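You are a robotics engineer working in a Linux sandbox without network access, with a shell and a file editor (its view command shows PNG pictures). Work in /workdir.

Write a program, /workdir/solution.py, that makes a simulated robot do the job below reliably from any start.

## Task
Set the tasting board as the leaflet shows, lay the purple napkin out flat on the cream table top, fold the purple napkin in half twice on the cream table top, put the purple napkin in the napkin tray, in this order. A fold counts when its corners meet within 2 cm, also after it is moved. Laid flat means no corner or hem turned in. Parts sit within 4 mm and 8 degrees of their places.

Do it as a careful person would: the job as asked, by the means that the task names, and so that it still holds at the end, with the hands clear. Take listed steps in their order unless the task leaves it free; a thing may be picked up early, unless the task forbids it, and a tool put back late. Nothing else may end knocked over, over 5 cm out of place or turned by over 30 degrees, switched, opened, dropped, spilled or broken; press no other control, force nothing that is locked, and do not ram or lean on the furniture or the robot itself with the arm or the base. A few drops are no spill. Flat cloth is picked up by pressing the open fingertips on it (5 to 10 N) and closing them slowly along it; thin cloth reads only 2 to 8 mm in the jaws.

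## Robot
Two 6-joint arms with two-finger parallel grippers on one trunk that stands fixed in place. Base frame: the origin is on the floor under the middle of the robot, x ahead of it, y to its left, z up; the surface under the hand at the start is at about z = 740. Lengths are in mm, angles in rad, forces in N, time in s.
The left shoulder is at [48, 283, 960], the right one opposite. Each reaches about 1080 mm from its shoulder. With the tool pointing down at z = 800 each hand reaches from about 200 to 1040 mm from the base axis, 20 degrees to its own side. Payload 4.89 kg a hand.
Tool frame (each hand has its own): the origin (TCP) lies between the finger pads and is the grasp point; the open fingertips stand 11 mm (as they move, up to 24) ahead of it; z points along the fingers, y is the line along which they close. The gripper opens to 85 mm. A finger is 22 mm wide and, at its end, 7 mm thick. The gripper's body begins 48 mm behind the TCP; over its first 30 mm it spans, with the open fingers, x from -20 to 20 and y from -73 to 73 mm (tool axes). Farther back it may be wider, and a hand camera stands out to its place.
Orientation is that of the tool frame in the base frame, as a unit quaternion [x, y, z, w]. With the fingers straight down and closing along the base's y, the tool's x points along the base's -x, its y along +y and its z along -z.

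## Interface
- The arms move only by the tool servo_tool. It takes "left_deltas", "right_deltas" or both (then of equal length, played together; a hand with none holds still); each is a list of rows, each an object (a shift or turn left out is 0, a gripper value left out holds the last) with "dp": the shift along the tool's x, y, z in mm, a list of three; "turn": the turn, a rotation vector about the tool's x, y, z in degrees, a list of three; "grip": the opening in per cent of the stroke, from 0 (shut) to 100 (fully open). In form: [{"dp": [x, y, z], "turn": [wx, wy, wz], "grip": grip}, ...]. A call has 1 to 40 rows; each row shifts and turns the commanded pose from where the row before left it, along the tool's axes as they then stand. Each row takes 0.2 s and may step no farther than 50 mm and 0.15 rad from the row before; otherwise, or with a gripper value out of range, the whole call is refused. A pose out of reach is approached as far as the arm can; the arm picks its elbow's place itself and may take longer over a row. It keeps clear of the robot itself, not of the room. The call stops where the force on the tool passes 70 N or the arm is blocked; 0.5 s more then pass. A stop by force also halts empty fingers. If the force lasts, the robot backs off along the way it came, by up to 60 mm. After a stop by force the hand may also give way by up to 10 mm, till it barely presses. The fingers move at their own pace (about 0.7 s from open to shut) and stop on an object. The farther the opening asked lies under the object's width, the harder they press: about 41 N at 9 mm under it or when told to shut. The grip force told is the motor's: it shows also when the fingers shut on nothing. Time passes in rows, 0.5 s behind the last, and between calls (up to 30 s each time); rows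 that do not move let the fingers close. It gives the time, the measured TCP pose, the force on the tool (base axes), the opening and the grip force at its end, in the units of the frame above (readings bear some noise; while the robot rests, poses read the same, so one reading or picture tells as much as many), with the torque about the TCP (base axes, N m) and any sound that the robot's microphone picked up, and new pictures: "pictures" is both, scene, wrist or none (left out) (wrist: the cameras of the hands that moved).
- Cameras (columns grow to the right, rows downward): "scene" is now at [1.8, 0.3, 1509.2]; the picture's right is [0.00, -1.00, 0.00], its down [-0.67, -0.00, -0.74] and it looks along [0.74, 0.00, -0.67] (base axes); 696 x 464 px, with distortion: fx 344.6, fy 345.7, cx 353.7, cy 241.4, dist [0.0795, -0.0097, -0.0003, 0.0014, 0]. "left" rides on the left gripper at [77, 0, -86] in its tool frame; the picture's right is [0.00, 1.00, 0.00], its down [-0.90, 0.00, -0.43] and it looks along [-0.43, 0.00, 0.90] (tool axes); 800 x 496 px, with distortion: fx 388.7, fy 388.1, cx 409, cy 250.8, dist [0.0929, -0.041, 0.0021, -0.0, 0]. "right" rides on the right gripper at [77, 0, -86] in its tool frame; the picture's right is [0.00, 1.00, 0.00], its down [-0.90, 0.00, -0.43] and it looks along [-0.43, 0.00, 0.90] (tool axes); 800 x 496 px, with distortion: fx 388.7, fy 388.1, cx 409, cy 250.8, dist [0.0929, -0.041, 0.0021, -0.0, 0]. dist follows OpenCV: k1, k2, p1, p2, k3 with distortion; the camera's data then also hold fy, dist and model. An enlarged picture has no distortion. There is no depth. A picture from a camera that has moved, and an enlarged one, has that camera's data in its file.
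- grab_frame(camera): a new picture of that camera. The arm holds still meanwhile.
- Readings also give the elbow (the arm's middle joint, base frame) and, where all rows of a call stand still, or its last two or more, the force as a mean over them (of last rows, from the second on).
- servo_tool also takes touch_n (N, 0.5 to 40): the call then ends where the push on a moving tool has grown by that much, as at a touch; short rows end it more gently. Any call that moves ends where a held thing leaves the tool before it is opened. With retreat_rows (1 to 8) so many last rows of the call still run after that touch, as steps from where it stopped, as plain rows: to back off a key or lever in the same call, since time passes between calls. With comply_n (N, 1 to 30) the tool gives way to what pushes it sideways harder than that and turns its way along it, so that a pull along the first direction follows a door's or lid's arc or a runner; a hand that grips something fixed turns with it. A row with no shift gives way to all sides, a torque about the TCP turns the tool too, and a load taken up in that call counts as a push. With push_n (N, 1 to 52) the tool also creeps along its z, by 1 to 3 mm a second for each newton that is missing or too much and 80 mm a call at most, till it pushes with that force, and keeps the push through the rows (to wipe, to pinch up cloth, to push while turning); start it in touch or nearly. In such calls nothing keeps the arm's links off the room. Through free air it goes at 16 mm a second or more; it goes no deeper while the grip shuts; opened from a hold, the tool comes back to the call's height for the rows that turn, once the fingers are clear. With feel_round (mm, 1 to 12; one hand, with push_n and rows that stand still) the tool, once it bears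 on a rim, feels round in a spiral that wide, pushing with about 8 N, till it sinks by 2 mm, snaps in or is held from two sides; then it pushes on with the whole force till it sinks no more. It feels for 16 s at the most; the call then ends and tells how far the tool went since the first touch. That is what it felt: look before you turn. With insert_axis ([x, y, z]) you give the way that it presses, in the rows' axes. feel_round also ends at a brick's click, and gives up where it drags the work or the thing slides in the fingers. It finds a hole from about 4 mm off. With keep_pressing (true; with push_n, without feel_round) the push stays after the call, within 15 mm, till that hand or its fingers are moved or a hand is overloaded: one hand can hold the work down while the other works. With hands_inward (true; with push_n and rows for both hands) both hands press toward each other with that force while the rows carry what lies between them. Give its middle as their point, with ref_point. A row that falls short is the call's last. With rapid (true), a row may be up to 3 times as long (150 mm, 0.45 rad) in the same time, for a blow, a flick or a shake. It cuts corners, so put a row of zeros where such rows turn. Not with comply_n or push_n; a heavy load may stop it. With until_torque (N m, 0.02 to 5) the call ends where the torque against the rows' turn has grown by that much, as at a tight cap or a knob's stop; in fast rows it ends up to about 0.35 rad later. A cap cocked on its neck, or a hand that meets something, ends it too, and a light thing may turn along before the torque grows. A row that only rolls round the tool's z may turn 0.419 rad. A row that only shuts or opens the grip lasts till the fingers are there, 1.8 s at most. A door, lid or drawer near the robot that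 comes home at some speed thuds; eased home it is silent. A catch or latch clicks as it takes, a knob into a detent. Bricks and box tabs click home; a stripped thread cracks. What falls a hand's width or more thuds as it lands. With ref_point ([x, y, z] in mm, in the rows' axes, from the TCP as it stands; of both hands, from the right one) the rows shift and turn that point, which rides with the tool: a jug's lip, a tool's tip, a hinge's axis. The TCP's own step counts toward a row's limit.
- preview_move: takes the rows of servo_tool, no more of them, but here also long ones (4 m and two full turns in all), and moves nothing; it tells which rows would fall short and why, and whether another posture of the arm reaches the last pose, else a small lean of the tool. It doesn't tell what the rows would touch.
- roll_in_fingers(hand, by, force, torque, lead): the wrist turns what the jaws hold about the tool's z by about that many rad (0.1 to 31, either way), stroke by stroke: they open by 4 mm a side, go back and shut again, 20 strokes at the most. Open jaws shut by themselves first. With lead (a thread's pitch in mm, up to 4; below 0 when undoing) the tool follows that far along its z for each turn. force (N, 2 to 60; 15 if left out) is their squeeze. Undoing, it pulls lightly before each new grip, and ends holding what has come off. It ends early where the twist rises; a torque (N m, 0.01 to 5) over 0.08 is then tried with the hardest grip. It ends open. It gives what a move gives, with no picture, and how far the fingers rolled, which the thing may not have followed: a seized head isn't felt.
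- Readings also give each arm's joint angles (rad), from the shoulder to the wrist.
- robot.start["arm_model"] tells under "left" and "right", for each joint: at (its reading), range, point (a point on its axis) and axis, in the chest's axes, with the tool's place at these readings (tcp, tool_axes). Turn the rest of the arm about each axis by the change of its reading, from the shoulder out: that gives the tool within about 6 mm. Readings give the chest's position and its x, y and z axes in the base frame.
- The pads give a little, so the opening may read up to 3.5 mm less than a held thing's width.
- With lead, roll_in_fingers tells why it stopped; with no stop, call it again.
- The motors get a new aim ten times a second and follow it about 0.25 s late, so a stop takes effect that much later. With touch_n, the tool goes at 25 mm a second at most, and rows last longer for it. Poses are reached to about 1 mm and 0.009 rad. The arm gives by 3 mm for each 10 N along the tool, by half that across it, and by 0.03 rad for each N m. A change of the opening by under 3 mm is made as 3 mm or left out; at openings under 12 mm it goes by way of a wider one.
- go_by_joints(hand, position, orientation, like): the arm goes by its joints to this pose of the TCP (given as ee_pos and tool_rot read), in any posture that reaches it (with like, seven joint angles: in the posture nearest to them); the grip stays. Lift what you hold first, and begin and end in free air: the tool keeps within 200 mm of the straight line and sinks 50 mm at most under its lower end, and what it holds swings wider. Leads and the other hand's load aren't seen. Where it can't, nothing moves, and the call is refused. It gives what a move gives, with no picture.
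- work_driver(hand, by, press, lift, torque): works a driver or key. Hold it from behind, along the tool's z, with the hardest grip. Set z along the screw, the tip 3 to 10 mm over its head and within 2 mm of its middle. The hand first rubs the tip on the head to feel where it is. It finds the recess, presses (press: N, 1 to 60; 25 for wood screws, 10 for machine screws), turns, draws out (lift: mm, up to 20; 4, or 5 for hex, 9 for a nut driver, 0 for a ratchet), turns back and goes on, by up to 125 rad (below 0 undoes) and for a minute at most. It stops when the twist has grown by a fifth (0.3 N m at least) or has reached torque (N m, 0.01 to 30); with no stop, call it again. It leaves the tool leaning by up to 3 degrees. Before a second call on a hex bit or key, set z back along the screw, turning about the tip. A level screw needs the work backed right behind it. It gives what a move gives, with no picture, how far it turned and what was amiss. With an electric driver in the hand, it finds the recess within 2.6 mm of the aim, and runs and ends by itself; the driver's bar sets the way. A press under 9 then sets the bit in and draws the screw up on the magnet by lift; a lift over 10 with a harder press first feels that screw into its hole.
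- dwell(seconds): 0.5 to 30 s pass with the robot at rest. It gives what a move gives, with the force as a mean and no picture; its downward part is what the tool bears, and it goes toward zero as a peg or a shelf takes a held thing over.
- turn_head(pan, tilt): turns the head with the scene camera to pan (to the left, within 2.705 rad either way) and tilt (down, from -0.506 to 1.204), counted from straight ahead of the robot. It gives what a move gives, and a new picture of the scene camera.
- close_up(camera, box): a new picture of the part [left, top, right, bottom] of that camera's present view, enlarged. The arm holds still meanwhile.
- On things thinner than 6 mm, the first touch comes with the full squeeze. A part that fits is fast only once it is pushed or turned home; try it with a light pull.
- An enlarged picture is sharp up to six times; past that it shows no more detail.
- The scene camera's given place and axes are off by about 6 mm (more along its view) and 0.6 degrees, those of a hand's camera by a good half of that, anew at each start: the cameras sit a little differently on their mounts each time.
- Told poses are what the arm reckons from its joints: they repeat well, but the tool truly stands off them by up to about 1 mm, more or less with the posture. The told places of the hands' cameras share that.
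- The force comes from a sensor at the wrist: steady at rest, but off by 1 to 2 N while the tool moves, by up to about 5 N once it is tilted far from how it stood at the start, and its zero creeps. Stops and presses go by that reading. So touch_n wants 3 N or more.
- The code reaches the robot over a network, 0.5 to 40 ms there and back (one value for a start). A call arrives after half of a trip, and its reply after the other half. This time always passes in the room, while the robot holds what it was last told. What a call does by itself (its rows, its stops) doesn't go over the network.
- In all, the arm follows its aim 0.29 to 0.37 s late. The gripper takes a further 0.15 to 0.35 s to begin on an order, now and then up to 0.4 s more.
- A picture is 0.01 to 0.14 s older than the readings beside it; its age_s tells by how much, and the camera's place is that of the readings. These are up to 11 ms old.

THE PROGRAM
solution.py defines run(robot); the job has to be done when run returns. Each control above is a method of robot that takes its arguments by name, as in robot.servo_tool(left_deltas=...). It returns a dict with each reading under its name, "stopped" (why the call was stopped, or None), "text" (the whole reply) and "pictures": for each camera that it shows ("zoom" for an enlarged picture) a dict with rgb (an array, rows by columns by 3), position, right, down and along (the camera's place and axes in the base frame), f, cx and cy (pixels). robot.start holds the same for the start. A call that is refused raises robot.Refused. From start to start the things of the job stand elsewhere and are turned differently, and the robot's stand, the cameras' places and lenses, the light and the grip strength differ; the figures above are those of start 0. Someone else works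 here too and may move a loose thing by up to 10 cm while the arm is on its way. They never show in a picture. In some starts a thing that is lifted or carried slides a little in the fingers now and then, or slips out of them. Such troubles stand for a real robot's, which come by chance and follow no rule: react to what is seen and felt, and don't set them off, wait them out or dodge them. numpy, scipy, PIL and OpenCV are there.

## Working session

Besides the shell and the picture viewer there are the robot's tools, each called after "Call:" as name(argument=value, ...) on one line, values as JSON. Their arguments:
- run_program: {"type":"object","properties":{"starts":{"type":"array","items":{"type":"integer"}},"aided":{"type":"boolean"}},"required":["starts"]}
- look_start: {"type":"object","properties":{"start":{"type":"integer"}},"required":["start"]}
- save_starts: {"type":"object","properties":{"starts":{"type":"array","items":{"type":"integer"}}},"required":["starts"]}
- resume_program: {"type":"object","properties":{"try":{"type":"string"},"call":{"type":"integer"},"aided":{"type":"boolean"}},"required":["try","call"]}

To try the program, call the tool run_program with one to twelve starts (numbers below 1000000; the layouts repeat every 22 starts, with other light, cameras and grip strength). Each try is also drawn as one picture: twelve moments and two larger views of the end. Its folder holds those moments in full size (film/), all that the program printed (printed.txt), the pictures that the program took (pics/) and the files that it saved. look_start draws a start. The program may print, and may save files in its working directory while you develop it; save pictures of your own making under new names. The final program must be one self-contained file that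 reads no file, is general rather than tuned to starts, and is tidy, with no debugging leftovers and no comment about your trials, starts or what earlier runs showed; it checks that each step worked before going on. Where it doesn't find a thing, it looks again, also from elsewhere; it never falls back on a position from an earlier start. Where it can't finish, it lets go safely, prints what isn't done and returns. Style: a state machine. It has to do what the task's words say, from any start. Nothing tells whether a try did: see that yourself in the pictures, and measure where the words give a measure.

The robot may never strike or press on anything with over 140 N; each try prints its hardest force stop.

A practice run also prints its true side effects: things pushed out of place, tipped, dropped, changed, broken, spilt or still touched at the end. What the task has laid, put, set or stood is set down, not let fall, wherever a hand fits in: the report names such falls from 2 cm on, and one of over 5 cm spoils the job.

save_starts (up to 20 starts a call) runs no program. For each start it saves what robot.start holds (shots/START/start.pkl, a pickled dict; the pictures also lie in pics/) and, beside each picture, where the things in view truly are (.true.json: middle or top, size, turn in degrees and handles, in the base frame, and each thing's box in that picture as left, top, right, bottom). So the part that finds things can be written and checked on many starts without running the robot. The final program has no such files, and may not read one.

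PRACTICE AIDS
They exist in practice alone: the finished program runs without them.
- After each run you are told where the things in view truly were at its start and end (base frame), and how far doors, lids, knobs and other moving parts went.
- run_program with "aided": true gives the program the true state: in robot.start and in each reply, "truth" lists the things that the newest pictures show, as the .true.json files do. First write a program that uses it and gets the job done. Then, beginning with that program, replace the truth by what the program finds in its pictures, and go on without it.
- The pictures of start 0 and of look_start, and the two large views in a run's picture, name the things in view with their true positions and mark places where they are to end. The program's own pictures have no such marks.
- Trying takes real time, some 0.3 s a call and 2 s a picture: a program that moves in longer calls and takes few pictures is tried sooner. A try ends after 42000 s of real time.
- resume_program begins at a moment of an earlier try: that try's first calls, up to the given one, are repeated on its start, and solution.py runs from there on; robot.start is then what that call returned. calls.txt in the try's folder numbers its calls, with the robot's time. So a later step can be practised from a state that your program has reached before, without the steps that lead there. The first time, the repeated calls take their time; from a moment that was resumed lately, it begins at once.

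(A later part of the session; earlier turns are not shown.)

```bash
cd /workdir; cat src/f_job.py
```

```text
# ------------------------------------------------------------------ the job

def found(things):
    return {name: pose for name, pose in things.items() if pose is not None}


class Scene:
    """What is known of the things on the table, and the ways of looking for them."""

    SURVEY = ((660, 470, 0), (780, 400, 0), (800, 170, 0), (670, 90, 0))      # x, y to the own side, yaw

    def __init__(self, arms):
        self.arms = arms
        self.table = self.board = self.holder = self.tray = self.heap = None
        self.front = self.lane = None             # x of the table's edge, y of the napkin's work place
        self.cups, self.signs = {}, {}            # loose ones that stand, by colour
        self.strays = {}                          # rough places of signs that have left the holder
        self.set_cups, self.set_signs = {}, {}    # colours on the board, by seat

    def look_round(self, hand, shift=0.0):
        shots = []
        self.arms.park(other(hand))
        for x, y, yaw in self.SURVEY:
            pose = hand_pose((x + 0.3 * shift, SIDE[hand] * y + shift), TABLE + 290, yaw + 0.4 * shift)
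            self.arms.travel({hand: within_reach(hand, pose)}, grip=STROKE)
            picture = self.arms.picture(hand)
            shots.append((picture, self.arms.pose(hand).rotation))
        error = mount_error([View(picture) for picture, _ in shots], self.arms.reading[hand + "_ee_pos"],
                            shots[-1][1], self.arms.width(hand))
        log("mount", hand, error) #DBG
        if error is not None:
            self.arms.mount[hand] = error
        return [View(picture, rotation.apply(self.arms.mount[hand])) for picture, rotation in shots]

    def survey(self):
        """Look at the whole table and find everything that is not set yet."""
        for shift in (0, -50, 50):
            views = self.look_round("left", shift) + self.look_round("right", shift)
            missing = self.take_stock(views)
            if not missing:
                return
        raise Stuck("not found: " + ", ".join(missing))

    def take_stock(self, views):
        if self.table is None:
            self.table = find_table(views)
        self.tray = find_tray(views, self.table)
        self.heap = GRID[table_chart(views, "purple", TABLE + 15, self.table) > 0]
        self.board = find_board(views, self.table, self.holder)
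        self.holder = find_holder(views, self.table, self.board)
        things = {"tray": self.tray, "board": self.board, "sign holder": self.holder}
        wanted = [colour for colour in COLOURS if colour not in self.set_signs.values()]
        if self.holder is not None:
            self.signs = found({colour: find_sign(views, colour, self.holder) for colour in wanted if colour not in self.strays})
        self.hide_signs(views)
        self.cups = {}
        for colour in COLOURS:
            if colour not in self.set_cups.values():
                things[colour + " cup"] = place = find_cup(views, colour, self.table, self.cups.values())
                self.cups.update(found({colour: place}))
        self.hide_cups(views)
        self.strays = found({colour: find_patch(views, colour, self.table) for colour in wanted if colour not in self.signs})
        things.update({colour + " sign": self.signs.get(colour, self.strays.get(colour)) for colour in wanted})
        return [name for name, pose in things.items() if pose is None] + ["napkin"] * (len(self.heap) < 100)

    def seat(self, seat, line):
        return np.r_[placed((seat, line), self.board), self.board[2]]

    def hide_signs(self, views):
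        shapes = [placed(sign_shape(pose[3]), pose) for pose in self.signs.values()]
        if self.board is not None:
            shapes += [placed(sign_shape(BOARD_TOP - SEAT_DEPTH), self.seat(seat, SLOT_LINE)) for seat in self.set_signs]
        for view, shape in product(views, shapes):
            view.hide(shape)

    def hide_cups(self, views):
        shapes = [placed(cup_shape(), np.r_[place, 0]) for place in self.cups.values()]
        if self.board is not None:
            shapes += [placed(cup_shape(BOARD_TOP - SEAT_DEPTH), self.seat(seat, WELL_LINE)) for seat in self.set_cups]
        for view, shape in product(views, shapes):
            view.hide(shape)

    def blocks(self, *without):
        """The things that stand on the table, as obstacles."""
        foot = BOARD_TOP - SEAT_DEPTH
        blocks = {"tray": Block(self.tray, TRAY_SIZE, 0, TRAY_TOP), "board": Block(self.board, BOARD_SIZE, 0, BOARD_TOP),
                  "holder": Block(self.holder, HOLDER_SIZE, 0, TABLE + 16)}
        for colour, place in self.cups.items():
            blocks[colour + " cup"] = Block(np.r_[place, 0], (0, 0), CUP_RADIUS, TABLE + CUP_HEIGHT + 2)
        for colour, pose in self.signs.items():
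            blocks[colour + " sign"] = Block(pose, SIGN_SIZE, 0, pose[3] + SIGN_HEIGHT)
        for colour, place in self.strays.items():
            blocks[colour + " sign"] = Block(np.r_[place, 0], (0, 0), 30, TABLE + SIGN_HEIGHT)
        for seat, colour in self.set_cups.items():
            blocks[colour + " cup"] = Block(self.seat(seat, WELL_LINE), (0, 0), CUP_RADIUS, foot + CUP_HEIGHT + 2)
        for seat, colour in self.set_signs.items():
            blocks[colour + " sign"] = Block(self.seat(seat, SLOT_LINE), SIGN_SIZE, 0, foot + SIGN_HEIGHT)
        if len(self.heap):
            centre, size, yaw = cv2.minAreaRect(np.float32(self.heap))
            blocks["napkin"] = Block(np.r_[centre, yaw], size, 0, TABLE + 66)
        return [block for name, block in blocks.items() if name not in without]

    def height_over(self, points, margin, *without):
        """Height of the tallest thing within the margin of these points."""
        return max([TABLE] + [block.top for block in self.blocks(*without)
                              if gap(points, block.pose, block.size).min() - block.radius < margin])

    def free_spots(self, near, room, blocks):
        """Places on the table that the right hand reaches, best first: with so much room round them, and near."""
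        spots = GRID[::3, ::3].reshape(-1, 2)
        free = np.min([gap(spots, block.pose, block.size) - block.radius for block in blocks]
                      + [10 - gap(spots, self.table, TABLE_SIZE)], 0)
        cost = length(spots - near) - 12 * np.minimum(free, room) + 20 * np.maximum(length(spots - SHOULDERS["right"]) - 830, 0)
        return spots[np.argsort(cost)]

    def see_board(self, hand):
        """Look at the board again from where the hand is; tells whether it was where expected."""
        views = [self.arms.look(hand)]
        self.hide_signs(views)
        self.hide_cups(views)
        board = fit_board(views, self.board)
        if board is None:
            return False
        shift, self.board = length(board[:2] - self.board[:2]), board
        return shift < 12

    def search_board(self):
        """Look for the board from higher up, past what the right hand holds."""
        views = []
        for shift in ((0, 0), (70, 130), (70, -130)):
            self.arms.travel({"right": within_reach("right", hand_pose(self.board[:2] + shift, TABLE + 250))}, step=28)
            views.append(self.arms.look("right"))
            views[-1].hide(prism(circle(32), -32, 45) + self.arms.pose("right").tip)
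        board = find_board(views, self.table, self.holder)
        if board is None:
            raise Stuck("the board is not found")
        self.board = board

    def missing_parts(self):
        """Look down on the board; gives the seats whose sign, and those whose cup, is not seen in its place."""
        foot = BOARD_TOP - SEAT_DEPTH
        above = hand_pose(self.board[:2] - [30, 0], TABLE + 200, nearest(self.board[2] + 90, 0))
        self.arms.travel({"right": within_reach("right", above)}, grip=STROKE)
        self.see_board("right")
        view = self.arms.look("right")
        tops = ((self.set_signs, SLOT_LINE, raised(traced(rectangle((34, 1)), 2), foot + SIGN_HEIGHT)),
                (self.set_cups, WELL_LINE, cup_rim(foot)))
        log("CHECK", [[round(float(view.shows(colour, placed(top, self.seat(seat, line)), 4)),2) for seat, colour in parts.items()] for parts, line, top in tops]) #DBG
        return [[seat for seat, colour in parts.items() if view.shows(colour, placed(top, self.seat(seat, line)), 4) < 0.6]
                for parts, line, top in tops]

    def see_holder(self, hand):
        views = [self.arms.look(hand)]
        holder = fit_holder(views, self.holder)
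        if holder is None:
            holder = find_holder(views, self.table, self.board)
        if holder is not None:
            self.holder = holder
        return holder is not None

    def see_sign(self, hand, colour):
        views = [self.arms.look(hand)]
        holder = fit_holder(views, self.holder)
        pose = None if holder is None else find_sign(views, colour, holder)
        if pose is not None:
            self.holder, self.signs[colour] = holder, pose
        return pose is not None

    def see_stray(self, colour):
        """Look at a stray sign from three sides; gives the Sign, or None."""
        views = []
        for shift in ((45, 120), (-90, 0), (45, -120)):
            place = np.maximum(self.strays[colour] + shift, self.table[:2] - np.array(TABLE_SIZE) / 2)
            self.arms.travel({"right": within_reach("right", hand_pose(place, FREE_HEIGHT))}, grip=STROKE)
            views.append(self.arms.look("right"))
        self.hide_signs(views)
        self.hide_cups(views)
        return fit_stray(views, colour, self.strays[colour])

    def see_cup(self, hand, colour):
        views = [self.arms.look(hand)]
        self.hide_signs(views)
        place = find_cup(views, colour, self.table, [place for name, place in self.cups.items() if name != colour])
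        if place is None:
            return False
        shift, self.cups[colour] = length(place - self.cups[colour]), place
        return shift < 15

    def see_front(self):
        """Find the table's front edge from close by."""
        guess = self.table[0] - TABLE_SIZE[0] / 2
        for y in self.lane + np.array([0, 150, -150]):
            self.arms.travel({"left": hand_pose((guess + 85, y), TABLE + 95)}, grip=STROKE)
            self.front = table_front(self.arms.look("left"), guess, y)
            log("FRONT", self.front) #DBG
            if self.front is not None:
                return
        raise Stuck("the table's edge is not found")

    def see_napkin(self, around=None, z=TABLE + 2):
        """Look straight down on the napkin; gives its whole outline."""
        around = np.array([self.front + NAPKIN / 2, self.lane]) if around is None else around
        self.arms.park("right")
        for _ in range(4):
            above = within_reach("left", hand_pose(around - [60, 0], TABLE + 360))
            self.arms.travel({"left": above}, TABLE + 200, grip=STROKE)
            view = self.arms.look("left")
            outline = cloth_outline(view, around, z)
            debug_napkin(outline) #DBG
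            if outline is None:
                self.survey()
                around = self.heap.mean(0)
            elif in_full_view(view, outline[outline[:, 0] > self.front + 15], z):
                seen = table_front(view, self.front, around[1])
                return outline + [0 if seen is None else self.front - seen, 0]
            else:
                around = np.maximum(outline.mean(0) + [40, 0], [self.front + NAPKIN / 2, -np.inf])
        raise Stuck("the napkin is not in full view")

    def see_drag(self, hand, expected):
        """How far the far edge of the cloth under a hand lies beyond the expected x."""
        seen = far_edge(self.arms.look(hand), self.arms.pose(hand).tip, SIDE[hand])
        return 0.0 if seen is None else seen - expected

    def see_tray(self, hand):
        view = self.arms.look(hand)
        view.hidden |= cv2.dilate(np.uint8(view.mask("purple")), np.ones((9, 9)))
        tray = find_tray([view], self.table)
        if tray is not None:
            self.tray = tray
        return tray is not None


class BoardWork:
    """The states that set the tasting board. Each returns the next state."""

    HOLDS = sorted((Hold(*parts) for parts in product(HANDS[::-1], WEBS, TILTS)),
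                   key=lambda hold: abs(hold.tilt) + 0.2 * abs(hold.web))

    def survey(self):
        self.count("look over the table", 12)
        self.scene.survey()
        return self.next_on_board if self.orders else self.read_leaflet

    def read_leaflet(self):
        self.arms.park(*HANDS)
        back = self.scene.table[0] + TABLE_SIZE[0] / 2 + 70
        for shift in (0, 250, -250, 500, -500):
            wide = View(self.arms.picture("scene"))
            y = self.scene.table[1] + shift
            region = wide.pixels([[back, y + 260, TABLE + 330], [back, y - 260, TABLE + 20]])
            view = self.arms.enlarged("scene", wide, region, 0)
            corners = find_plan(view)
            if corners is not None:
                view = self.arms.enlarged("scene", wide, wide.pixels(view.origin + 1e3 * view.rays(corners)), 25)
                corners = find_plan(view)
            self.orders = None if corners is None else read_plan(view, corners)
            log("leaflet", self.orders) #DBG
            if self.orders:
                return self.next_on_board
        raise Stuck("the leaflet cannot be read")

    def next_on_board(self):
        scene = self.scene
        if not scene.set_signs and not self.board_at_hand():
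            return self.clear_place
        if len(scene.set_signs) < len(SEATS):
            return self.look_at_sign
        return self.set_cup if len(scene.set_cups) < len(SEATS) else self.check_board

    # -- bringing the board to the front right, where the hand reaches it and the napkin has room

    def board_at_hand(self):
        board, table = self.scene.board, self.scene.table
        return board[0] < table[0] - 80 and board[1] < table[1] - 400

    def board_place(self):
        """The place for the board, and the cups that stand in its way."""
        scene, options = self.scene, []
        fixed = scene.blocks("board", *(colour + " cup" for colour in COLOURS))
        for x, y, yaw in product(range(-218, -99, 10), range(-500, -429, 10), range(-110, -69, 10)):
            pose = np.array([scene.table[0] + x, scene.table[1] + y, yaw])
            if gap(placed(rectangle(BOARD_SIZE), pose), scene.table, TABLE_SIZE).max() < -19:
                cups = [colour for colour, place in scene.cups.items() if gap(place, pose, BOARD_SIZE) < CUP_RADIUS + 24]
                room = min(clearance(raised(placed(traced(rectangle(BOARD_SIZE), 15), pose), TABLE), fixed), 35)
                options.append((100 * len(cups) - 20 * room + 0.5 * y + 0.1 * x + abs(yaw + 90), pose, cups))
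        return min(options, key=lambda option: option[0])[1:]

    def clear_place(self):
        scene = self.scene
        place, cups = self.board_place()
< truncated lines 294-320 >
...z=grip.tip[2] + 25), grip=WEBS[hold.web])
        arms.settle(hand, grip.at(z=grip.tip[2] + 25))
        if arms.move(hand, grip, touch_n=8):
            arms.grip(hand, 0)
            if arms.holds(hand, *((12, 23) if abs(hold.web) > 100 else (26, 42))):
                return True
        self.let_go(WEBS[hold.web], 25, hand)
        self.failed_holds.append((hold, scene.board))
        return False

    def usable_holds(self):
        """The holds that have not failed where the board now lies, and those of them that can carry it."""
        failed = [hold for hold, board in self.failed_holds if length(board - self.scene.board) < 12]
        holds = [hold for hold in self.HOLDS if hold not in failed]
        return holds, [hold for hold in holds if hold.hand == "right" and hold.web == 0 and abs(hold.tilt) <= 30]

    def fetch_board(self):
        self.count("bring the board within reach", 14)
        scene = self.scene
        way = board_way(scene.board, self.board_place()[0])
        swept = np.vstack([placed(traced(rectangle(BOARD_SIZE), 20), pose) for pose in board_way(way[0], way[-1], 25)])
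        lift = scene.height_over(swept, 15, "board") - TABLE + 16
        hold = next((hold for hold in self.usable_holds()[1] if strain(way, hold, scene.blocks("board"), lift) < 0), None)
        log("carry", hold, lift, way[0], way[-1]) #DBG
        if hold is None:
            return self.slide_board
        if not self.take_board(hold):
            return self.survey
        path = board_hands(board_way(scene.board, way[-1]), hold, lift)
        if not (self.lead(path[:1], 8) and self.lead(path, 25)):
            return self.lost
        self.lower(path[-1].at(z=path[-1].tip[2] - lift), 15)
        self.let_go(WEBS[hold.web], 25)
        scene.board = way[-1]
        self.arms.travel({"right": hand_pose(scene.board[:2], TABLE + 190)}, grip=STROKE)
        return self.next_on_board if scene.see_board("right") else self.survey

    def slide_board(self):
        scene = self.scene
        plan = plan_slide(scene.board, scene.blocks("board"), scene.table, *self.usable_holds())
        log("slide", plan and (plan[0], plan[1][0], plan[1][-1])) #DBG
        if plan is None:
            raise Stuck("the board is out of reach")
        hold, way = plan
        if not self.take_board(hold):
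            return self.survey
        self.arms.move(hold.hand, *board_hands(board_way(scene.board, way[-1]), hold), step=14)
        self.let_go(WEBS[hold.web], 25, hold.hand)
        scene.board = way[-1]
        above = hand_pose(scene.board[:2] - [120, 0], TABLE + 170)
        self.arms.travel({hold.hand: within_reach(hold.hand, above)}, grip=STROKE)
        return self.fetch_board if scene.see_board(hold.hand) else self.survey

    # -- what the right hand does with signs and cups

    CUP_DIP, SIGN_DIP = 26.0, 42.0        # how far the fingertips reach down beside them
    CUP_WIDTH = (2 * CUP_RADIUS - 4.5, 2 * CUP_RADIUS + 3)

    def carry(self, target, hanging, margin, name):
        """Take what the hand holds to above the target, no higher than the things on the way ask for."""
        now = self.arms.pose("right")
        poses = [now.toward(target, share) for share in np.linspace(0, 1, int(length(target.tip - now.tip) / 25) + 2)]
        tops = np.array([self.scene.height_over(pose.tip[None], margin + 25, name) for pose in poses])
        heights = np.maximum.accumulate(np.maximum(tops + hanging + np.where(tops > TABLE, 24, 12), now.tip[2]))
        path = [within_reach("right", pose.at(z=z)) for pose, z in zip(poses, heights)]
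        return self.lead(path[:1], 10) and self.lead(path, 28)

    def lead(self, path, step):
        """Move what the right hand holds; tells whether it is still held."""
        width = self.arms.width("right")
        return self.arms.move("right", *path, step=step) and self.arms.holds("right", width - 3, width + 3)

    def lower(self, pose, above, force=4, step=2.5):
        """Go down to the pose, the last part by touch; tells how far above it the hand stopped."""
        start = pose.at(z=min(pose.tip[2] + above, self.arms.pose("right").tip[2]))
        self.arms.move("right", start, step=15)
        self.arms.settle("right", start, 0.4)
        self.arms.move("right", pose.at(z=pose.tip[2] - 4), step=step, touch_n=force)
        return self.arms.pose("right").tip[2] - pose.tip[2]

    def sink(self, seated, nudges):
        """Let the held part down at the pose, then at small shifts from it, until it sinks into its seat."""
        for nudge in nudges:
            short = self.lower(seated.at(seated.tip[:2] + turned(nudge, seated.yaw)), SEAT_DEPTH + 3, step=1.5)
            log("SINK", nudge, short, self.arms.pose("right").tip[:2] - seated.tip[:2]) #DBG
            if short < 3:
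                return True
            if not self.lead([self.arms.pose("right").at(z=seated.tip[2] + SEAT_DEPTH + 3)], 5):
                break
        return False

    def feel_top(self, beside):
        """Touch the board's top with the held part, which may have slid in the fingers, and rise a little.

        Gives the hand's height at which the part is seated.
        """
        self.lower(beside.at(z=beside.tip[2] + SEAT_DEPTH), 24)
        z = self.arms.pose("right").tip[2]
        log("TOP", z - beside.tip[2] - SEAT_DEPTH) #DBG
        self.arms.move("right", beside.at(z=z + 3), step=4)
        return z - SEAT_DEPTH

    def over_seat(self, seated, hanging, margin, name):
        """Carry the held part to its seat, wherever the board now is; seated() gives the hand's pose there."""
        for _ in range(3):
            if not self.carry(seated(), hanging, margin, name):
                return False
            if self.scene.see_board("right"):
                return True
            self.scene.search_board()
        raise Stuck("the board cannot be made out")

    def let_go(self, opening, rise, hand="right"):
        self.arms.grip(hand, opening)
        now = self.arms.pose(hand)
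        self.arms.move(hand, now.at(z=now.tip[2] + rise), step=15)

    def set_down(self, hand):
        """Lower whatever the hand still holds until it touches, and let go."""
        arms = self.arms
        if arms.holds(hand, 0.8, STROKE):
            arms.move(hand, arms.pose(hand).at(z=TABLE + 6), touch_n=5)
        self.let_go(np.clip(arms.width(hand) + 20, 50, STROKE), 40, hand)

    def lost(self):
        """Something has left its place in the fingers: free them and look over the table again."""
        self.set_down("right")
        return self.survey

    def best_grip(self, place, z, yaws, opening, name):
        """The most upright grip with one of these yaws that the arm reaches and the fingers have room for."""
        blocks, options = self.scene.blocks(name), []
        for yaw, tilt in product(yaws, (0, 6, -6, 12, -12, 18, -18, 25, -25)):
            pose = hand_pose(place, z, yaw, tilt * along(yaw))
            if overreach("right", pose.at(z=z + 35)) < -2:
                room = clearance(hand_points(pose, opening), blocks)
                options.append((abs(tilt) + 0.03 * abs(yaw) - 4 * min(room, 12), pose))
        if not options:
            raise Stuck("the " + name + " is out of reach")
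        return min(options, key=lambda option: option[0])[1]

    def take_cup(self, colour):
        """Look at a cup from above and grip it; gives the hand's pose, or None."""
        arms, scene = self.arms, self.scene
        arms.park("left")
        z = TABLE + CUP_HEIGHT - self.CUP_DIP
        grip = self.best_grip(scene.cups[colour], z, range(-90, 91, 10), 66, colour + " cup")
        arms.travel({"right": within_reach("right", grip.at(z=FREE_HEIGHT))}, grip=STROKE)
        if not scene.see_cup("right", colour):
            return None
        grip = grip.at(scene.cups[colour])
        arms.move("right", grip.at(z=z + 30), grip=66, step=25)
        arms.settle("right", grip.at(z=z + 30))
        if arms.move("right", grip, touch_n=5):
            arms.grip("right", 2 * CUP_RADIUS - 6.5)
            if arms.holds("right", *self.CUP_WIDTH):
                return grip
        self.let_go(66, 35)
        return None

    def next_sign(self):
        return next(pair for pair in zip(SEATS, self.orders[0]) if pair[0] not in self.scene.set_signs)

    def look_at_sign(self):
        self.count("set the signs", VARIANT.get("signs", 16))
        scene, (_, colour) = self.scene, self.next_sign()
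        self.arms.park("left")
        if colour in scene.strays:
            return self.recover_sign
        sign = scene.signs[colour]
        facing = hand_pose(sign[:2] - turned((0, 25), sign[2]), FREE_HEIGHT, sign[2] + 90)
        self.arms.travel({"right": within_reach("right", facing)}, grip=STROKE)
        return self.set_sign if scene.see_sign("right", colour) else self.survey

    def recover_sign(self):
        """A stray sign that stands free is taken as it is. Any other is first stood up on the table."""
        scene, (_, colour) = self.scene, self.next_sign()
        name, sign = colour + " sign", scene.see_stray(colour)
        debug_stray(sign) #DBG
        if sign is None:
            return self.survey
        pose = np.r_[sign.centre[:2], nearest(heading(sign.axes[0]), -90), sign.centre[2] - SIGN_HEIGHT / 2 + 2]
        if sign.axes[2, 2] > 0.97 and scene.height_over(placed(rectangle((22, 36)), pose), 3, name) < pose[3] + 12:
            scene.signs[colour] = pose
            return self.set_sign
        blocks = scene.blocks(name)
        for pinch, before, after in plan_raising(sign, blocks, scene.free_spots(pose[:2], 80, blocks)[:400:2]):
            log("PINCH", pinch, pinch.on(before), pinch.on(after)) #DBG
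            if not self.shift_sign(pinch.on(before), pinch.on(after), pinch.width, name):
                return self.lost
            scene.strays[colour] = after.centre[:2]
        return self.look_at_sign

    def shift_sign(self, start, end, width, name):
        """Pinch a sign's edges at one pose and set it down at the other; tells whether it stayed in the fingers."""
        arms = self.arms
        arms.travel({"right": start.at(z=start.tip[2] + 30)}, grip=width + PINCH_PLAY)
        if self.lower(start.at(z=start.tip[2] + 2), 14) > -3.5:
            arms.servo({"right": [{"dp": [0, 0, -2]}]})
        arms.grip("right", 0)
        if not (arms.holds("right", width - 4, width + 3) and self.carry(end, SIGN_HEIGHT, 45, name)):
            return False
        self.lower(end.at(z=end.tip[2] - 4), 20)
        self.let_go(width + PINCH_PLAY + 4, 40)
        return True

    def set_sign(self):
        arms, scene, (seat, colour) = self.arms, self.scene, self.next_sign()
        sign = scene.signs.pop(colour)
        scene.strays[colour] = sign[:2]
        turn = wrap(scene.board[2] - sign[2])
        yaws = [yaw for yaw in (sign[2], sign[2] + 180) if abs(nearest(yaw + turn, 0, 360)) < 150]
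        grip = self.best_grip(sign[:2], sign[3] + SIGN_HEIGHT - self.SIGN_DIP, yaws, 24, colour + " sign")
        above = grip.at(z=grip.tip[2] + self.SIGN_DIP + 7)
        arms.move("right", within_reach("right", grip.at(z=FREE_HEIGHT)), above, grip=24)
        arms.settle("right", above)
        if arms.move("right", grip, touch_n=5):
            arms.settle("right", grip)
            arms.grip("right", 0)
        if not arms.holds("right", 1, 7):
            return self.lost

        def in_slot(aside=0.0):
            slot = scene.seat(seat, SLOT_LINE - aside)
            turn = wrap(slot[2] - sign[2])
            yaw = nearest(grip.yaw + turn, 0, 360)
            return hand_pose(slot[:2] + aside * along(yaw), BOARD_TOP - SEAT_DEPTH + SIGN_HEIGHT - self.SIGN_DIP,
                             yaw, turned(grip.lean, turn))

        if not (self.lead([grip.at(z=grip.tip[2] + 14)], 5)
                and self.over_seat(in_slot, SIGN_HEIGHT - self.SIGN_DIP, 30, colour + " sign")
                and self.insert_sign(seat, in_slot(8.0))):
            return self.lost
        self.let_go(24, self.SIGN_DIP + 10)
        del scene.strays[colour]
        scene.set_signs[seat] = colour
        return self.next_on_board

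    def insert_sign(self, seat, beside):
        """Hold the sign beside its slot, see the way from there and sink it in; False if it is lost."""
        arms, scene = self.arms, self.scene
        for nudges in (((0, 0), (0, 0.7), (0, -0.7)), ((0, 0), (0.9, 0), (-0.9, 0)), ((0, 0), (0, 1.4), (0, -1.4))):
            z = self.feel_top(beside)
            view, tip = arms.look("right"), arms.pose("right").tip
            way = way_to_slot(view, scene.seat(seat, SLOT_LINE), raised(tip, BOARD_TOP + tip[2] - z - SEAT_DEPTH))
            if arms.holds("right", 1, 7) and self.sink(beside.at(tip[:2] + way, z), nudges):
                return True
            if not arms.holds("right", 1, 7):
                return False
        raise Stuck("a sign does not go into its slot")

    def set_cup(self):
        self.count("set the cups", 12)
        scene = self.scene
        seat, colour = next(pair for pair in zip(SEATS, self.orders[1]) if pair[0] not in scene.set_cups)
        grip = self.take_cup(colour)
        if grip is None:
            return self.survey
        del scene.cups[colour]

        def in_well():
            well = scene.seat(seat, WELL_LINE)
            yaw = nearest(well[2] + 90, 0)
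            return hand_pose(well[:2], grip.tip[2] + BOARD_TOP - SEAT_DEPTH - TABLE, yaw, turned(grip.lean, yaw - grip.yaw))

        if not (self.over_seat(in_well, CUP_HEIGHT - self.CUP_DIP, 45, colour + " cup") and self.insert_cup(in_well())):
            return self.lost
        self.let_go(60, self.CUP_DIP + 15)
        scene.set_cups[seat] = colour
        return self.next_on_board

    def insert_cup(self, seated):
        """Let the cup down into its well, feeling for it if it meets the rim; False if it is lost."""
        short = self.lower(seated, SEAT_DEPTH + 22, step=3)
        log("CUP short", short) #DBG
        if short < 3:
            return True
        if not self.lead([seated.at(z=seated.tip[2] + short + SEAT_DEPTH + 3)], 5):
            return False
        z = self.feel_top(seated.at(seated.tip[:2] + turned((0, 7), seated.yaw)))
        nudges = [(0, 0), *(1.5 * along(np.arange(90, 450, 60))), *(2.8 * along(np.arange(0, 360, 45)))]
        if self.sink(seated.at(z=z), nudges) or not self.arms.holds("right", *self.CUP_WIDTH):
            return self.arms.holds("right", *self.CUP_WIDTH)
        raise Stuck("a cup does not go into its well")

    def check_board(self):
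        scene = self.scene
        scene.survey()
        signs, cups = scene.missing_parts()
        if not (signs or cups):
            self.done.add(SET)
            return self.make_room
        self.count("set the board", 3)
        for parts, seats in ((scene.set_signs, signs), (scene.set_cups, cups)):
            for seat in seats:
                del parts[seat]
        return self.survey
```

```bash
cd /workdir; cat src/e_plan.py; sed -n '/^class Sign/,$p' src/c_find.py; for s in 0 271 47; do echo == $s; grep -E "^STATE|TRUE|PINCH|FORCED|STUCK|CHECK|STRAY|stray|CUP short" runs/027_start$s/log.txt | sed '/make_room/,$d' | cut -c1-170 | sed 's/Pose(tip=array//g; s/lean=array//g' | awk '/^STATE/{printf "%s ", $2; next}{print ""; print}'; done
```

```text
# ------------------------------------------------------------------ planning the board's way

WEBS = {0.0: 66, 75.0: 66, -75.0: 66, 141.0: 50, -141.0: 50}      # walls beside the wells: opening to take them
WEB_DIP = 8.5
TILTS = (0, 10, -10, 20, -20, 30, -30, 38, -38, 45, -45)
Hold = namedtuple("Hold", "hand web tilt")


def board_hands(way, hold, lift=0.0):
    """The hand's poses along the board's way: on a wall, leaning across it, its lowest corner dipped in a well."""
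    tilt = np.radians(max(abs(hold.tilt), 1e-3))
    ahead, behind = min(WEB_DIP / np.tan(tilt), 22 * np.cos(tilt)), WEB_DIP * np.tan(tilt)
    across = WELL_LINE + np.sign(hold.tilt) * (11 * np.cos(tilt) - (ahead - behind) / 2)
    yaw = nearest(way[0][2] + 90, 0)
    return [hand_pose(placed((hold.web, across), board), BOARD_TOP - WEB_DIP + 11 * np.sin(tilt) + lift,
                      yaw + board[2] - way[0][2], hold.tilt * along(board[2] + 90)) for board in way]


def board_way(start, end, count=10):
    return np.linspace(start, np.r_[end[:2], nearest(end[2], start[2])], count)


def strain(way, hold, blocks, lift=0.0):
    """By how much the hand lacks reach or room to lead the board along the way; negative if it has both."""
    poses = board_hands(way, hold)
    lack = 3 + max(overreach(hold.hand, pose.at(z=pose.tip[2] + max(lift, 25))) for pose in poses)
    if lack > 0:
        return lack
    low = np.vstack([hand_points(pose, WEBS[hold.web]) for pose in ([poses[0], poses[-1]] if lift else poses)])
    return max(lack, 6 - clearance(low, blocks))


def board_room(board, blocks, table):
    """Least distances of the board from the blocks and from the table's edges."""
    outline = placed(traced(rectangle(BOARD_SIZE), 10), board)
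    inside = min(gap(block.pose[:2], board, BOARD_SIZE) - block.radius for block in blocks)
    return np.array([min(clearance(raised(outline, TABLE), blocks), inside), -gap(outline, table, TABLE_SIZE).max()])


def plan_slide(board, blocks, table, holds, carry):
    """A hold and a straight way that slide the board to where a carrying hold gets at it best."""
    def cost(pose):
        return (max(min(strain([pose], hold, blocks, 90) for hold in carry), -10)
                + 0.04 * length(pose[:2] - board[:2]) + 0.15 * abs(pose[2] - board[2]))

    margins = np.minimum(board_room(board, blocks, table) - 3, (22, 14))
    ends = [board + step for step in product(range(-140, 21, 20), range(-240, 81, 20), range(-50, 51, 10))]
    ends = [end for end in ends if (board_room(end, blocks, table) > margins).all()]
    holds = [hold for hold in holds if strain([board], hold, blocks) < 0]
    costs = np.array([cost(end) for end in ends])
    for index in np.argsort(costs)[:(costs < max(cost(board) - 3, 0)).sum()]:
        way = board_way(board, ends[index])
        if length(way[-1] - board) > 0 and all((board_room(pose, blocks, table) > margins).all() for pose in way):
            for hold in holds:
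                if strain(way, hold, blocks) < 0:
                    return hold, way
    return None


# ------------------------------------------------------------------ planning how to stand a fallen sign up

PINCH_PLAY = 11.0                         # the fingers come down so much wider than the sign


class Pinch(namedtuple("Pinch", "closing pointing place")):
    """A grip on two opposite edges of a sign, in the sign's own axes."""

    @property
    def width(self):
        return abs(self.closing @ [*SIGN_SIZE, SIGN_HEIGHT])

    def on(self, sign):
        """The right hand's pose, with the lowest corners of its fingertips just past the sign's lower face."""
        camera = unit(np.cross(self.closing, self.pointing))
        tip = self.place + [0, 11 * abs(camera[1]) - 5, 0]
        axes = np.array([camera, self.closing, np.cross(camera, self.closing)]) @ sign.axes
        return pose_of("right", sign.centre + tip @ sign.axes, Rotation.from_matrix(axes.T))

    def room(self, sign, blocks):
        """By how much the hand keeps off things and within its reach and its wrist's range."""
        pose = self.on(sign)
        points = hand_points(pose, self.width + PINCH_PLAY)
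        return min(clearance(points, blocks), points[-4:, 2].min() - TABLE - 15, 50 - length(pose.lean),
                   -overreach("right", pose.at(z=pose.tip[2] + 60)),
                   150 - abs(pose.yaw - heading(pose.tip[:2] - SHOULDERS["right"])))


RAISING_PINCH = Pinch(np.array([1, 0, 0]), np.array([0, -1, -1]), 15 * UP)


def flat_and_upright(place, way):
    """A sign that lies on the table with its top end pointing that way, and the same sign stood up."""
    top = raised(along(way), 0)
    return (Sign(raised(place, TABLE + SIGN_SIZE[1] / 2), np.array([np.cross(UP, top), UP, top])),
            Sign(raised(place, TABLE + SIGN_HEIGHT / 2), np.array([np.cross(UP, top), -top, UP])))


def plan_raising(sign, blocks, spots):
    """Two moves, each a Pinch with the Sign before and after: lay it flat on one of the spots, then stand it up."""
    felt, takes = [block._replace(top=block.top - 9) for block in blocks], []
    for flip, edges, way, share in product((1, -1), (0, 2), (1, -1), (0, 0.3, -0.3)):
        start = sign._replace(axes=sign.axes * [[flip], [flip], [1]])
        pinch = Pinch(way * np.eye(3)[edges], -start.axes[:, 2] - [0, 1, 0],
                      share * np.eye(3)[2 - edges] * [*SIGN_SIZE, SIGN_HEIGHT])
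        if start.axes[1, 2] > -0.1 and abs(start.axes[edges, 2]) < 0.75:
            takes.append((min(pinch.room(start, felt), 6) - 3 * abs(share) - 8 * abs(start.axes[edges, 2]) - edges / 2, pinch, start))
    for (_, pinch, start), spot, turn in product(sorted(takes, key=lambda take: -take[0])[:4], spots, (90, -90, 50, -50)):
        flat, upright = flat_and_upright(spot, heading(spot - SHOULDERS["right"]) + turn)
        if all(grip.room(pose, blocks) > 4 for grip, pose in ((RAISING_PINCH, upright), (RAISING_PINCH, flat), (pinch, flat))):
            return (pinch, start, flat), (RAISING_PINCH, flat, upright)
    raise Stuck("there is no room to stand a fallen sign up")
== 0
rigid survey read_leaflet next_on_board clear_place clear_place fetch_board slide_board fetch_board next_on_board look_at_sign set_sign next_on_board look_at_sign set_sign 
FORCED DROP 3 6 False
lost survey next_on_board look_at_sign recover_sign 
stray 0.78 [ 732.9 -425.9  771.5] [[-0.01, -1.0, 0.0], [1.0, -0.01, -0.01], [0.01, 0.0, 1.0]]

   TRUE [734.0, -426.0, 770.0] -91.0 1 [740.0, 800.0] err [-1.1  0.1  1.5] yaw -91 tilt 0

PINCH Pinch(closing=array([1., 0., 0.]), pointing=array([ 0., -1., -1.]), place=array([0., 0., 0.])) ([ 730.2, -425.9,  771.5]), yaw=np.float64(-0.653835036

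PINCH Pinch(closing=array([1, 0, 0]), pointing=array([ 0, -1, -1]), place=array([ 0.,  0., 15.])) ([ 777.9, -497.1,  745.3]), yaw=np.float64(82.678091713026
lost survey next_on_board look_at_sign recover_sign 
stray 0.88 [ 758.7 -528.3  743.4] [[0.98, 0.2, -0.02], [-0.01, -0.01, -1.0], [-0.2, 0.98, -0.0]]

   TRUE [759.0, -528.0, 742.0] 11.0 90 [740.0, 745.0] err [-0.3 -0.3  1.4] yaw 12 tilt 90

PINCH Pinch(closing=array([1., 0., 0.]), pointing=array([-0., -2.,  0.]), place=array([0., 0., 0.])) ([ 758.6, -528.3,  738.4]), yaw=np.float64(101.76267331

PINCH Pinch(closing=array([1, 0, 0]), pointing=array([ 0, -1, -1]), place=array([ 0.,  0., 15.])) ([ 766.2, -509.2,  745.3]), yaw=np.float64(81.596628909439
look_at_sign recover_sign 
stray 0.83 [ 762.8 -522.9  770.9] [[-0.99, 0.13, 0.01], [-0.13, -0.99, -0.0], [0.01, -0.0, 1.0]]

   TRUE [763.0, -522.0, 770.0] -8.0 0 [740.0, 800.0] err [-0.2 -0.9  0.9] yaw 172 tilt 1
set_sign next_on_board look_at_sign set_sign next_on_board look_at_sign set_sign 
FORCED DROP 7 16 True
lost survey next_on_board look_at_sign recover_sign 
stray 0.88 [ 777.8 -414.1  749.3] [[0.0, 1.0, 0.0], [0.19, -0.0, 0.98], [0.98, -0.0, -0.19]]

   TRUE [779.0, -413.0, 748.0] -90.0 100 [740.0, 755.0] err [-1.2 -1.1  1.3] yaw 90 tilt 101

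PINCH Pinch(closing=array([1., 0., 0.]), pointing=array([-0. , -2. ,  0.2]), place=array([ 0.,  0., 18.])) ([ 794.8, -414.1,  742. ]), yaw=np.float64(-0.143
lost survey next_on_board look_at_sign recover_sign 
stray 0.87 [ 839.  -432.   743.2] [[0.11, 0.99, -0.01], [-0.0, 0.01, 1.0], [0.99, -0.11, 0.0]]

   TRUE [840.0, -431.0, 742.0] -96.0 90 [740.0, 745.0] err [-1.  -1.   1.2] yaw 84 tilt 90

PINCH Pinch(closing=array([1., 0., 0.]), pointing=array([ 0., -2., -0.]), place=array([0., 0., 0.])) ([ 839. , -432. ,  738.2]), yaw=np.float64(-6.497900070

PINCH Pinch(closing=array([1, 0, 0]), pointing=array([ 0, -1, -1]), place=array([ 0.,  0., 15.])) ([ 847.2, -479. ,  745.3]), yaw=np.float64(-93.19593801359
look_at_sign recover_sign 
stray 0.85 [ 847.5 -466.4  771.5] [[-1.0, 0.04, 0.0], [-0.04, -1.0, 0.0], [0.0, 0.0, 1.0]]

   TRUE [848.0, -466.0, 770.0] 177.0 0 [740.0, 800.0] err [-0.5 -0.4  1.5] yaw 178 tilt 0
set_sign lost survey next_on_board look_at_sign recover_sign 
stray 0.87 [ 758.7 -550.   743.4] [[-0.73, 0.68, -0.0], [-0.02, -0.02, -1.0], [-0.68, -0.73, 0.02]]

   TRUE [760.0, -550.0, 742.0] 137.0 90 [740.0, 745.0] err [-1.3 -0.   1.4] yaw 137 tilt 89

PINCH Pinch(closing=array([1., 0., 0.]), pointing=array([-0., -2., -0.]), place=array([0., 0., 0.])) ([ 758.6, -550.1,  738.6]), yaw=np.float64(-132.7400322

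PINCH Pinch(closing=array([1, 0, 0]), pointing=array([ 0, -1, -1]), place=array([ 0.,  0., 15.])) ([ 766.9, -545.3,  745.3]), yaw=np.float64(78.752685839314
look_at_sign recover_sign 
stray 0.83 [ 764.  -556.5  771.4] [[-0.98, 0.19, -0.01], [-0.19, -0.98, 0.0], [-0.01, 0.01, 1.0]]

   TRUE [765.0, -556.0, 770.0] -11.0 0 [740.0, 800.0] err [-1.  -0.5  1.4] yaw 169 tilt 1
set_sign lost survey next_on_board look_at_sign recover_sign 
stray 0.88 [ 723.3 -603.6  743.4] [[0.67, -0.74, -0.01], [0.02, 0.01, 1.0], [-0.74, -0.67, 0.02]]

   TRUE [724.0, -603.0, 742.0] -48.0 90 [740.0, 745.0] err [-0.7 -0.6  1.4] yaw -48 tilt 89

PINCH Pinch(closing=array([1., 0., 0.]), pointing=array([ 0., -2., -0.]), place=array([0., 0., 0.])) ([ 723.2, -603.6,  738.5]), yaw=np.float64(-137.7980687

PINCH Pinch(closing=array([1, 0, 0]), pointing=array([ 0, -1, -1]), place=array([ 0.,  0., 15.])) ([ 767.6, -581.4,  745.3]), yaw=np.float64(75.963756532073
look_at_sign recover_sign 
stray 0.81 [ 762.8 -594.9  771.5] [[0.97, -0.24, -0.01], [0.24, 0.97, -0.01], [0.01, 0.0, 1.0]]

   TRUE [764.0, -594.0, 770.0] 166.0 0 [740.0, 800.0] err [-1.2 -0.9  1.5] yaw -14 tilt 1
set_sign next_on_board set_cup 
CUP short 0.3
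next_on_board set_cup 
CUP short 0.5
next_on_board set_cup 
CUP short 0.4
next_on_board set_cup 
CUP short 8.0
next_on_board check_board 
CHECK [[0.0, 1.0, 1.0, 1.0], [1.0, 1.0, 1.0, 1.0]]
survey next_on_board look_at_sign recover_sign 
stray 0.24 [ 677.1 -388.3  749. ] [[0.05, -1.0, -0.05], [-0.99, -0.04, -0.16], [0.16, 0.06, -0.99]]
survey next_on_board look_at_sign recover_sign 
stray 0.54 [ 670.  -389.7  783.7] [[0.01, 1.0, 0.01], [-0.99, 0.01, -0.16], [-0.16, -0.0, 0.99]]

   TRUE [671.0, -390.0, 782.0] -90.0 8 [752.0, 812.0] err [-1.   0.3  1.7] yaw 89 tilt 9

PINCH Pinch(closing=array([1., 0., 0.]), pointing=array([ 0. , -1.2, -1. ]), place=array([ 0.,  0., 18.])) ([ 669.4, -389.8,  801.8]), yaw=np.float64(179.44
lost survey next_on_board look_at_sign recover_sign 
stray 0.29 [ 675.7 -389.9  750.1] [[0.01, 1.0, -0.01], [0.99, -0.01, 0.16], [0.16, -0.01, -0.99]]
survey next_on_board look_at_sign recover_sign 
stray 0.29 [ 675.7 -388.7  750. ] [[-0.02, 1.0, 0.04], [0.99, 0.01, 0.15], [0.15, 0.05, -0.99]]
survey next_on_board look_at_sign recover_sign 
stray 0.55 [ 670.3 -390.   783.7] [[-0.01, -1.0, 0.01], [0.99, -0.01, 0.15], [-0.15, 0.01, 0.99]]

   TRUE [671.0, -390.0, 782.0] -90.0 8 [752.0, 812.0] err [-0.7 -0.   1.7] yaw -91 tilt 9

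PINCH Pinch(closing=array([1., 0., 0.]), pointing=array([-0. , -1.2, -1. ]), place=array([ 0.,  0., 18.])) ([ 669.7, -389.8,  801.8]), yaw=np.float64(179.22
lost survey 
RIGID STUCK could not look over the table
survey next_on_board check_board == 271
rigid survey read_leaflet next_on_board clear_place clear_place fetch_board slide_board fetch_board next_on_board look_at_sign set_sign next_on_board look_at_sign set_sign 
FORCED DROP 6 9 False
lost survey next_on_board look_at_sign recover_sign 
stray 0.79 [ 734.  -449.7  770.9] [[-0.13, 0.99, 0.01], [-0.99, -0.13, -0.01], [-0.01, -0.01, 1.0]]

   TRUE [735.0, -451.0, 770.0] -83.0 0 [740.0, 800.0] err [-1.   1.3  0.9] yaw 97 tilt 1
set_sign next_on_board look_at_sign set_sign next_on_board look_at_sign set_sign 
FORCED DROP 8 15 False
lost survey next_on_board look_at_sign recover_sign 
stray 0.76 [ 722.5 -390.8  743.7] [[0.97, 0.23, -0.03], [-0.03, 0.02, -1.0], [-0.22, 0.97, 0.02]]

   TRUE [724.0, -392.0, 742.0] -167.0 90 [740.0, 745.0] err [-1.5  1.2  1.7] yaw 13 tilt 89

PINCH Pinch(closing=array([0., 0., 1.]), pointing=array([-0., -2., -0.]), place=array([0., 0., 0.])) ([ 722.3, -390.7,  738.9]), yaw=np.float64(12.999376118

PINCH Pinch(closing=array([1, 0, 0]), pointing=array([ 0, -1, -1]), place=array([ 0.,  0., 15.])) ([ 764.4, -425. ,  745.3]), yaw=np.float64(88.372716677606
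lost survey next_on_board look_at_sign recover_sign 
stray 0.87 [ 794.7 -389.9  743.8] [[-1.0, 0.05, 0.0], [0.0, -0.02, 1.0], [0.05, 1.0, 0.02]]

   TRUE [796.0, -391.0, 742.0] 177.0 90 [740.0, 745.0] err [-1.3  1.1  1.8] yaw 177 tilt 89

PINCH Pinch(closing=array([0., 0., 1.]), pointing=array([-0., -2., -0.]), place=array([0., 0., 0.])) ([ 794.7, -389.8,  738.8]), yaw=np.float64(-2.864045234

PINCH Pinch(closing=array([1, 0, 0]), pointing=array([ 0, -1, -1]), place=array([ 0.,  0., 15.])) ([ 764.4, -425. ,  745.3]), yaw=np.float64(88.372716677606
look_at_sign recover_sign 
stray 0.85 [ 763.2 -438.2  771.8] [[1.0, -0.0, 0.0], [0.0, 1.0, 0.01], [-0.0, -0.01, 1.0]]

   TRUE [765.0, -439.0, 770.0] 178.0 0 [740.0, 800.0] err [-1.8  0.8  1.8] yaw 0 tilt 0
set_sign next_on_board set_cup 
CUP short 0.7
next_on_board set_cup 
CUP short 1.2
next_on_board set_cup 
CUP short 0.1
next_on_board set_cup 
CUP short -0.1
next_on_board check_board 
CHECK [[0.0, 1.0, 1.0, 1.0], [1.0, 1.0, 1.0, 1.0]]
survey next_on_board look_at_sign recover_sign 
stray 0.27 [ 677.5 -387.7  749.4] [[-0.01, 1.0, 0.0], [0.99, 0.01, 0.17], [0.17, 0.0, -0.99]]
survey next_on_board look_at_sign recover_sign 
stray 0.46 [ 671.9 -388.2  783.2] [[0.01, 1.0, -0.01], [-0.99, 0.0, -0.16], [-0.16, 0.01, 0.99]]

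   TRUE [672.0, -389.0, 782.0] -90.0 8 [752.0, 812.0] err [-0.1  0.8  1.2] yaw 90 tilt 9

PINCH Pinch(closing=array([1., 0., 0.]), pointing=array([-0. , -1.2, -1. ]), place=array([ 0.,  0., 18.])) ([ 671. , -388. ,  801.3]), yaw=np.float64(179.34
lost survey next_on_board look_at_sign recover_sign 
stray 0.26 [ 677.8 -387.7  749.9] [[0.03, -1.0, 0.01], [-0.99, -0.03, -0.17], [0.17, -0.0, -0.99]]
survey next_on_board look_at_sign recover_sign 
stray 0.25 [ 678.1 -388.3  748.8] [[-0.02, 1.0, -0.02], [0.99, 0.03, 0.17], [0.17, -0.02, -0.99]]
survey next_on_board look_at_sign recover_sign 
stray 0.24 [ 679.4 -388.8  748.5] [[0.01, -1.0, 0.04], [-0.98, -0.02, -0.18], [0.18, -0.03, -0.98]]
survey next_on_board look_at_sign recover_sign 
stray 0.22 [ 679.3 -388.2  748.2] [[0.02, -1.0, 0.01], [-0.98, -0.03, -0.18], [0.19, -0.0, -0.98]]
survey next_on_board look_at_sign recover_sign 
stray 0.26 [ 678.1 -387.8  749.4] [[0.02, -1.0, -0.0], [-0.98, -0.02, -0.17], [0.17, 0.01, -0.99]]
survey next_on_board look_at_sign recover_sign 
stray 0.27 [ 678.2 -387.7  749. ] [[0.03, -1.0, -0.02], [-0.99, -0.03, -0.16], [0.16, 0.02, -0.99]]
survey 
RIGID STUCK could not look over the table
survey next_on_board check_board == 47
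rigid survey read_leaflet next_on_board clear_place fetch_board lost survey next_on_board clear_place fetch_board lost survey next_on_board clear_place fetch_board next_on_board look_at_sign set_sign next_on_board look_at_sign set_sign 
FORCED DROP 4 6 True
lost survey next_on_board look_at_sign recover_sign 
stray 0.83 [ 831.3 -455.5  743.9] [[-0.2, 0.98, 0.0], [-0.05, -0.01, -1.0], [-0.98, -0.2, 0.05]]

   TRUE [833.0, -456.0, 742.0] -78.0 90 [740.0, 745.0] err [-1.7  0.5  1.9] yaw 101 tilt 87

PINCH Pinch(closing=array([-1., -0., -0.]), pointing=array([ 0., -2., -0.]), place=array([0., 0., 0.])) ([ 831. , -455.5,  739.2]), yaw=np.float64(11.374622

PINCH Pinch(closing=array([1, 0, 0]), pointing=array([ 0, -1, -1]), place=array([ 0.,  0., 15.])) ([ 885. , -461. ,  745.3]), yaw=np.float64(86.112090439166
look_at_sign recover_sign 
stray 0.85 [ 882.3 -475.4  771.6] [[1.0, -0.06, -0.02], [0.06, 1.0, -0.01], [0.02, 0.01, 1.0]]

   TRUE [884.0, -476.0, 770.0] 176.0 1 [740.0, 800.0] err [-1.7  0.6  1.6] yaw -4 tilt 1
set_sign next_on_board look_at_sign set_sign next_on_board look_at_sign set_sign 
FORCED DROP 8 15 False
lost survey next_on_board look_at_sign recover_sign 
stray 0.23 [ 818.7 -437.9  740.1] [[-0.16, 0.98, -0.06], [0.98, 0.17, 0.06], [0.07, -0.05, -1.0]]
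survey next_on_board look_at_sign recover_sign 
stray 0.55 [ 817.4 -436.3  770.8] [[-0.14, 0.99, 0.0], [-0.99, -0.14, 0.0], [0.0, -0.0, 1.0]]

   TRUE [781.0, -438.0, 782.0] 100.0 0 [752.0, 812.0] err [ 36.4   1.7 -11.2] yaw 98 tilt 0

   TRUE [819.0, -436.0, 770.0] -82.0 0 [740.0, 800.0] err [-1.6 -0.3  0.8] yaw 98 tilt 0
set_sign lost survey next_on_board look_at_sign recover_sign 
stray 0.61 [ 817.6 -436.   770.6] [[-0.14, 0.99, 0.01], [-0.99, -0.14, -0.0], [-0.0, -0.01, 1.0]]

   TRUE [819.0, -436.0, 770.0] -82.0 0 [740.0, 800.0] err [-1.4  0.   0.6] yaw 98 tilt 1
set_sign lost survey next_on_board look_at_sign recover_sign 
stray 0.8 [ 810.3 -390.4  760.9] [[0.01, 0.0, 1.0], [0.99, 0.12, -0.01], [-0.12, 0.99, -0.0]]

   TRUE [812.0, -390.0, 760.0] 97.0 90 [740.0, 780.0] err [-1.7 -0.4  0.9] yaw 16 tilt 90

PINCH Pinch(closing=array([0., 0., 1.]), pointing=array([ 1., -1.,  0.]), place=array([-12.,  -0.,  -0.])) ([ 807.7, -390.7,  772.9]), yaw=np.float64(6.8300
lost survey next_on_board look_at_sign recover_sign 
stray 0.81 [ 810.2 -390.3  761.2] [[-0.0, 0.02, -1.0], [-0.99, -0.12, 0.0], [-0.12, 0.99, 0.02]]

   TRUE [812.0, -390.0, 760.0] 97.0 90 [740.0, 780.0] err [-1.8 -0.3  1.2] yaw 105 tilt 89

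PINCH Pinch(closing=array([0., 0., 1.]), pointing=array([ 1., -1., -0.]), place=array([0., 0., 0.])) ([ 807.5, -390.6,  761.2]), yaw=np.float64(6.5422751567
lost survey next_on_board look_at_sign recover_sign 
stray 0.8 [ 810.3 -390.1  760.2] [[-0.0, 0.02, -1.0], [-0.99, -0.12, 0.0], [-0.12, 0.99, 0.02]]

   TRUE [812.0, -390.0, 760.0] 97.0 90 [740.0, 780.0] err [-1.7 -0.1  0.2] yaw 107 tilt 89

PINCH Pinch(closing=array([0., 0., 1.]), pointing=array([ 1., -1., -0.]), place=array([0., 0., 0.])) ([ 807.6, -390.4,  760.2]), yaw=np.float64(6.5401020535
lost survey next_on_board look_at_sign recover_sign 
stray 0.81 [ 810.6 -390.5  760.1] [[-0.01, 0.01, -1.0], [-0.99, -0.12, 0.01], [-0.12, 0.99, 0.01]]

   TRUE [812.0, -390.0, 760.0] 97.0 90 [740.0, 780.0] err [-1.4 -0.5  0.1] yaw 145 tilt 90

PINCH Pinch(closing=array([0., 0., 1.]), pointing=array([ 1., -1., -0.]), place=array([-12.,  -0.,  -0.])) ([ 808. , -390.9,  772.1]), yaw=np.float64(6.6624
lost survey next_on_board look_at_sign recover_sign 
stray 0.82 [ 810.7 -390.2  761. ] [[0.0, -0.01, 1.0], [0.99, 0.12, -0.0], [-0.12, 0.99, 0.01]]

   TRUE [812.0, -390.0, 760.0] 97.0 90 [740.0, 780.0] err [-1.3 -0.2  1. ] yaw -80 tilt 90

PINCH Pinch(closing=array([0., 0., 1.]), pointing=array([ 1., -1., -0.]), place=array([0., 0., 0.])) ([ 807.9, -390.5,  761. ]), yaw=np.float64(6.5762823258
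lost survey 
RIGID STUCK could not look over the table
survey next_on_board set_cup 
CUP short 0.7
next_on_board set_cup 
CUP short 14.9

RIGID STUCK a cup does not go into its well
```

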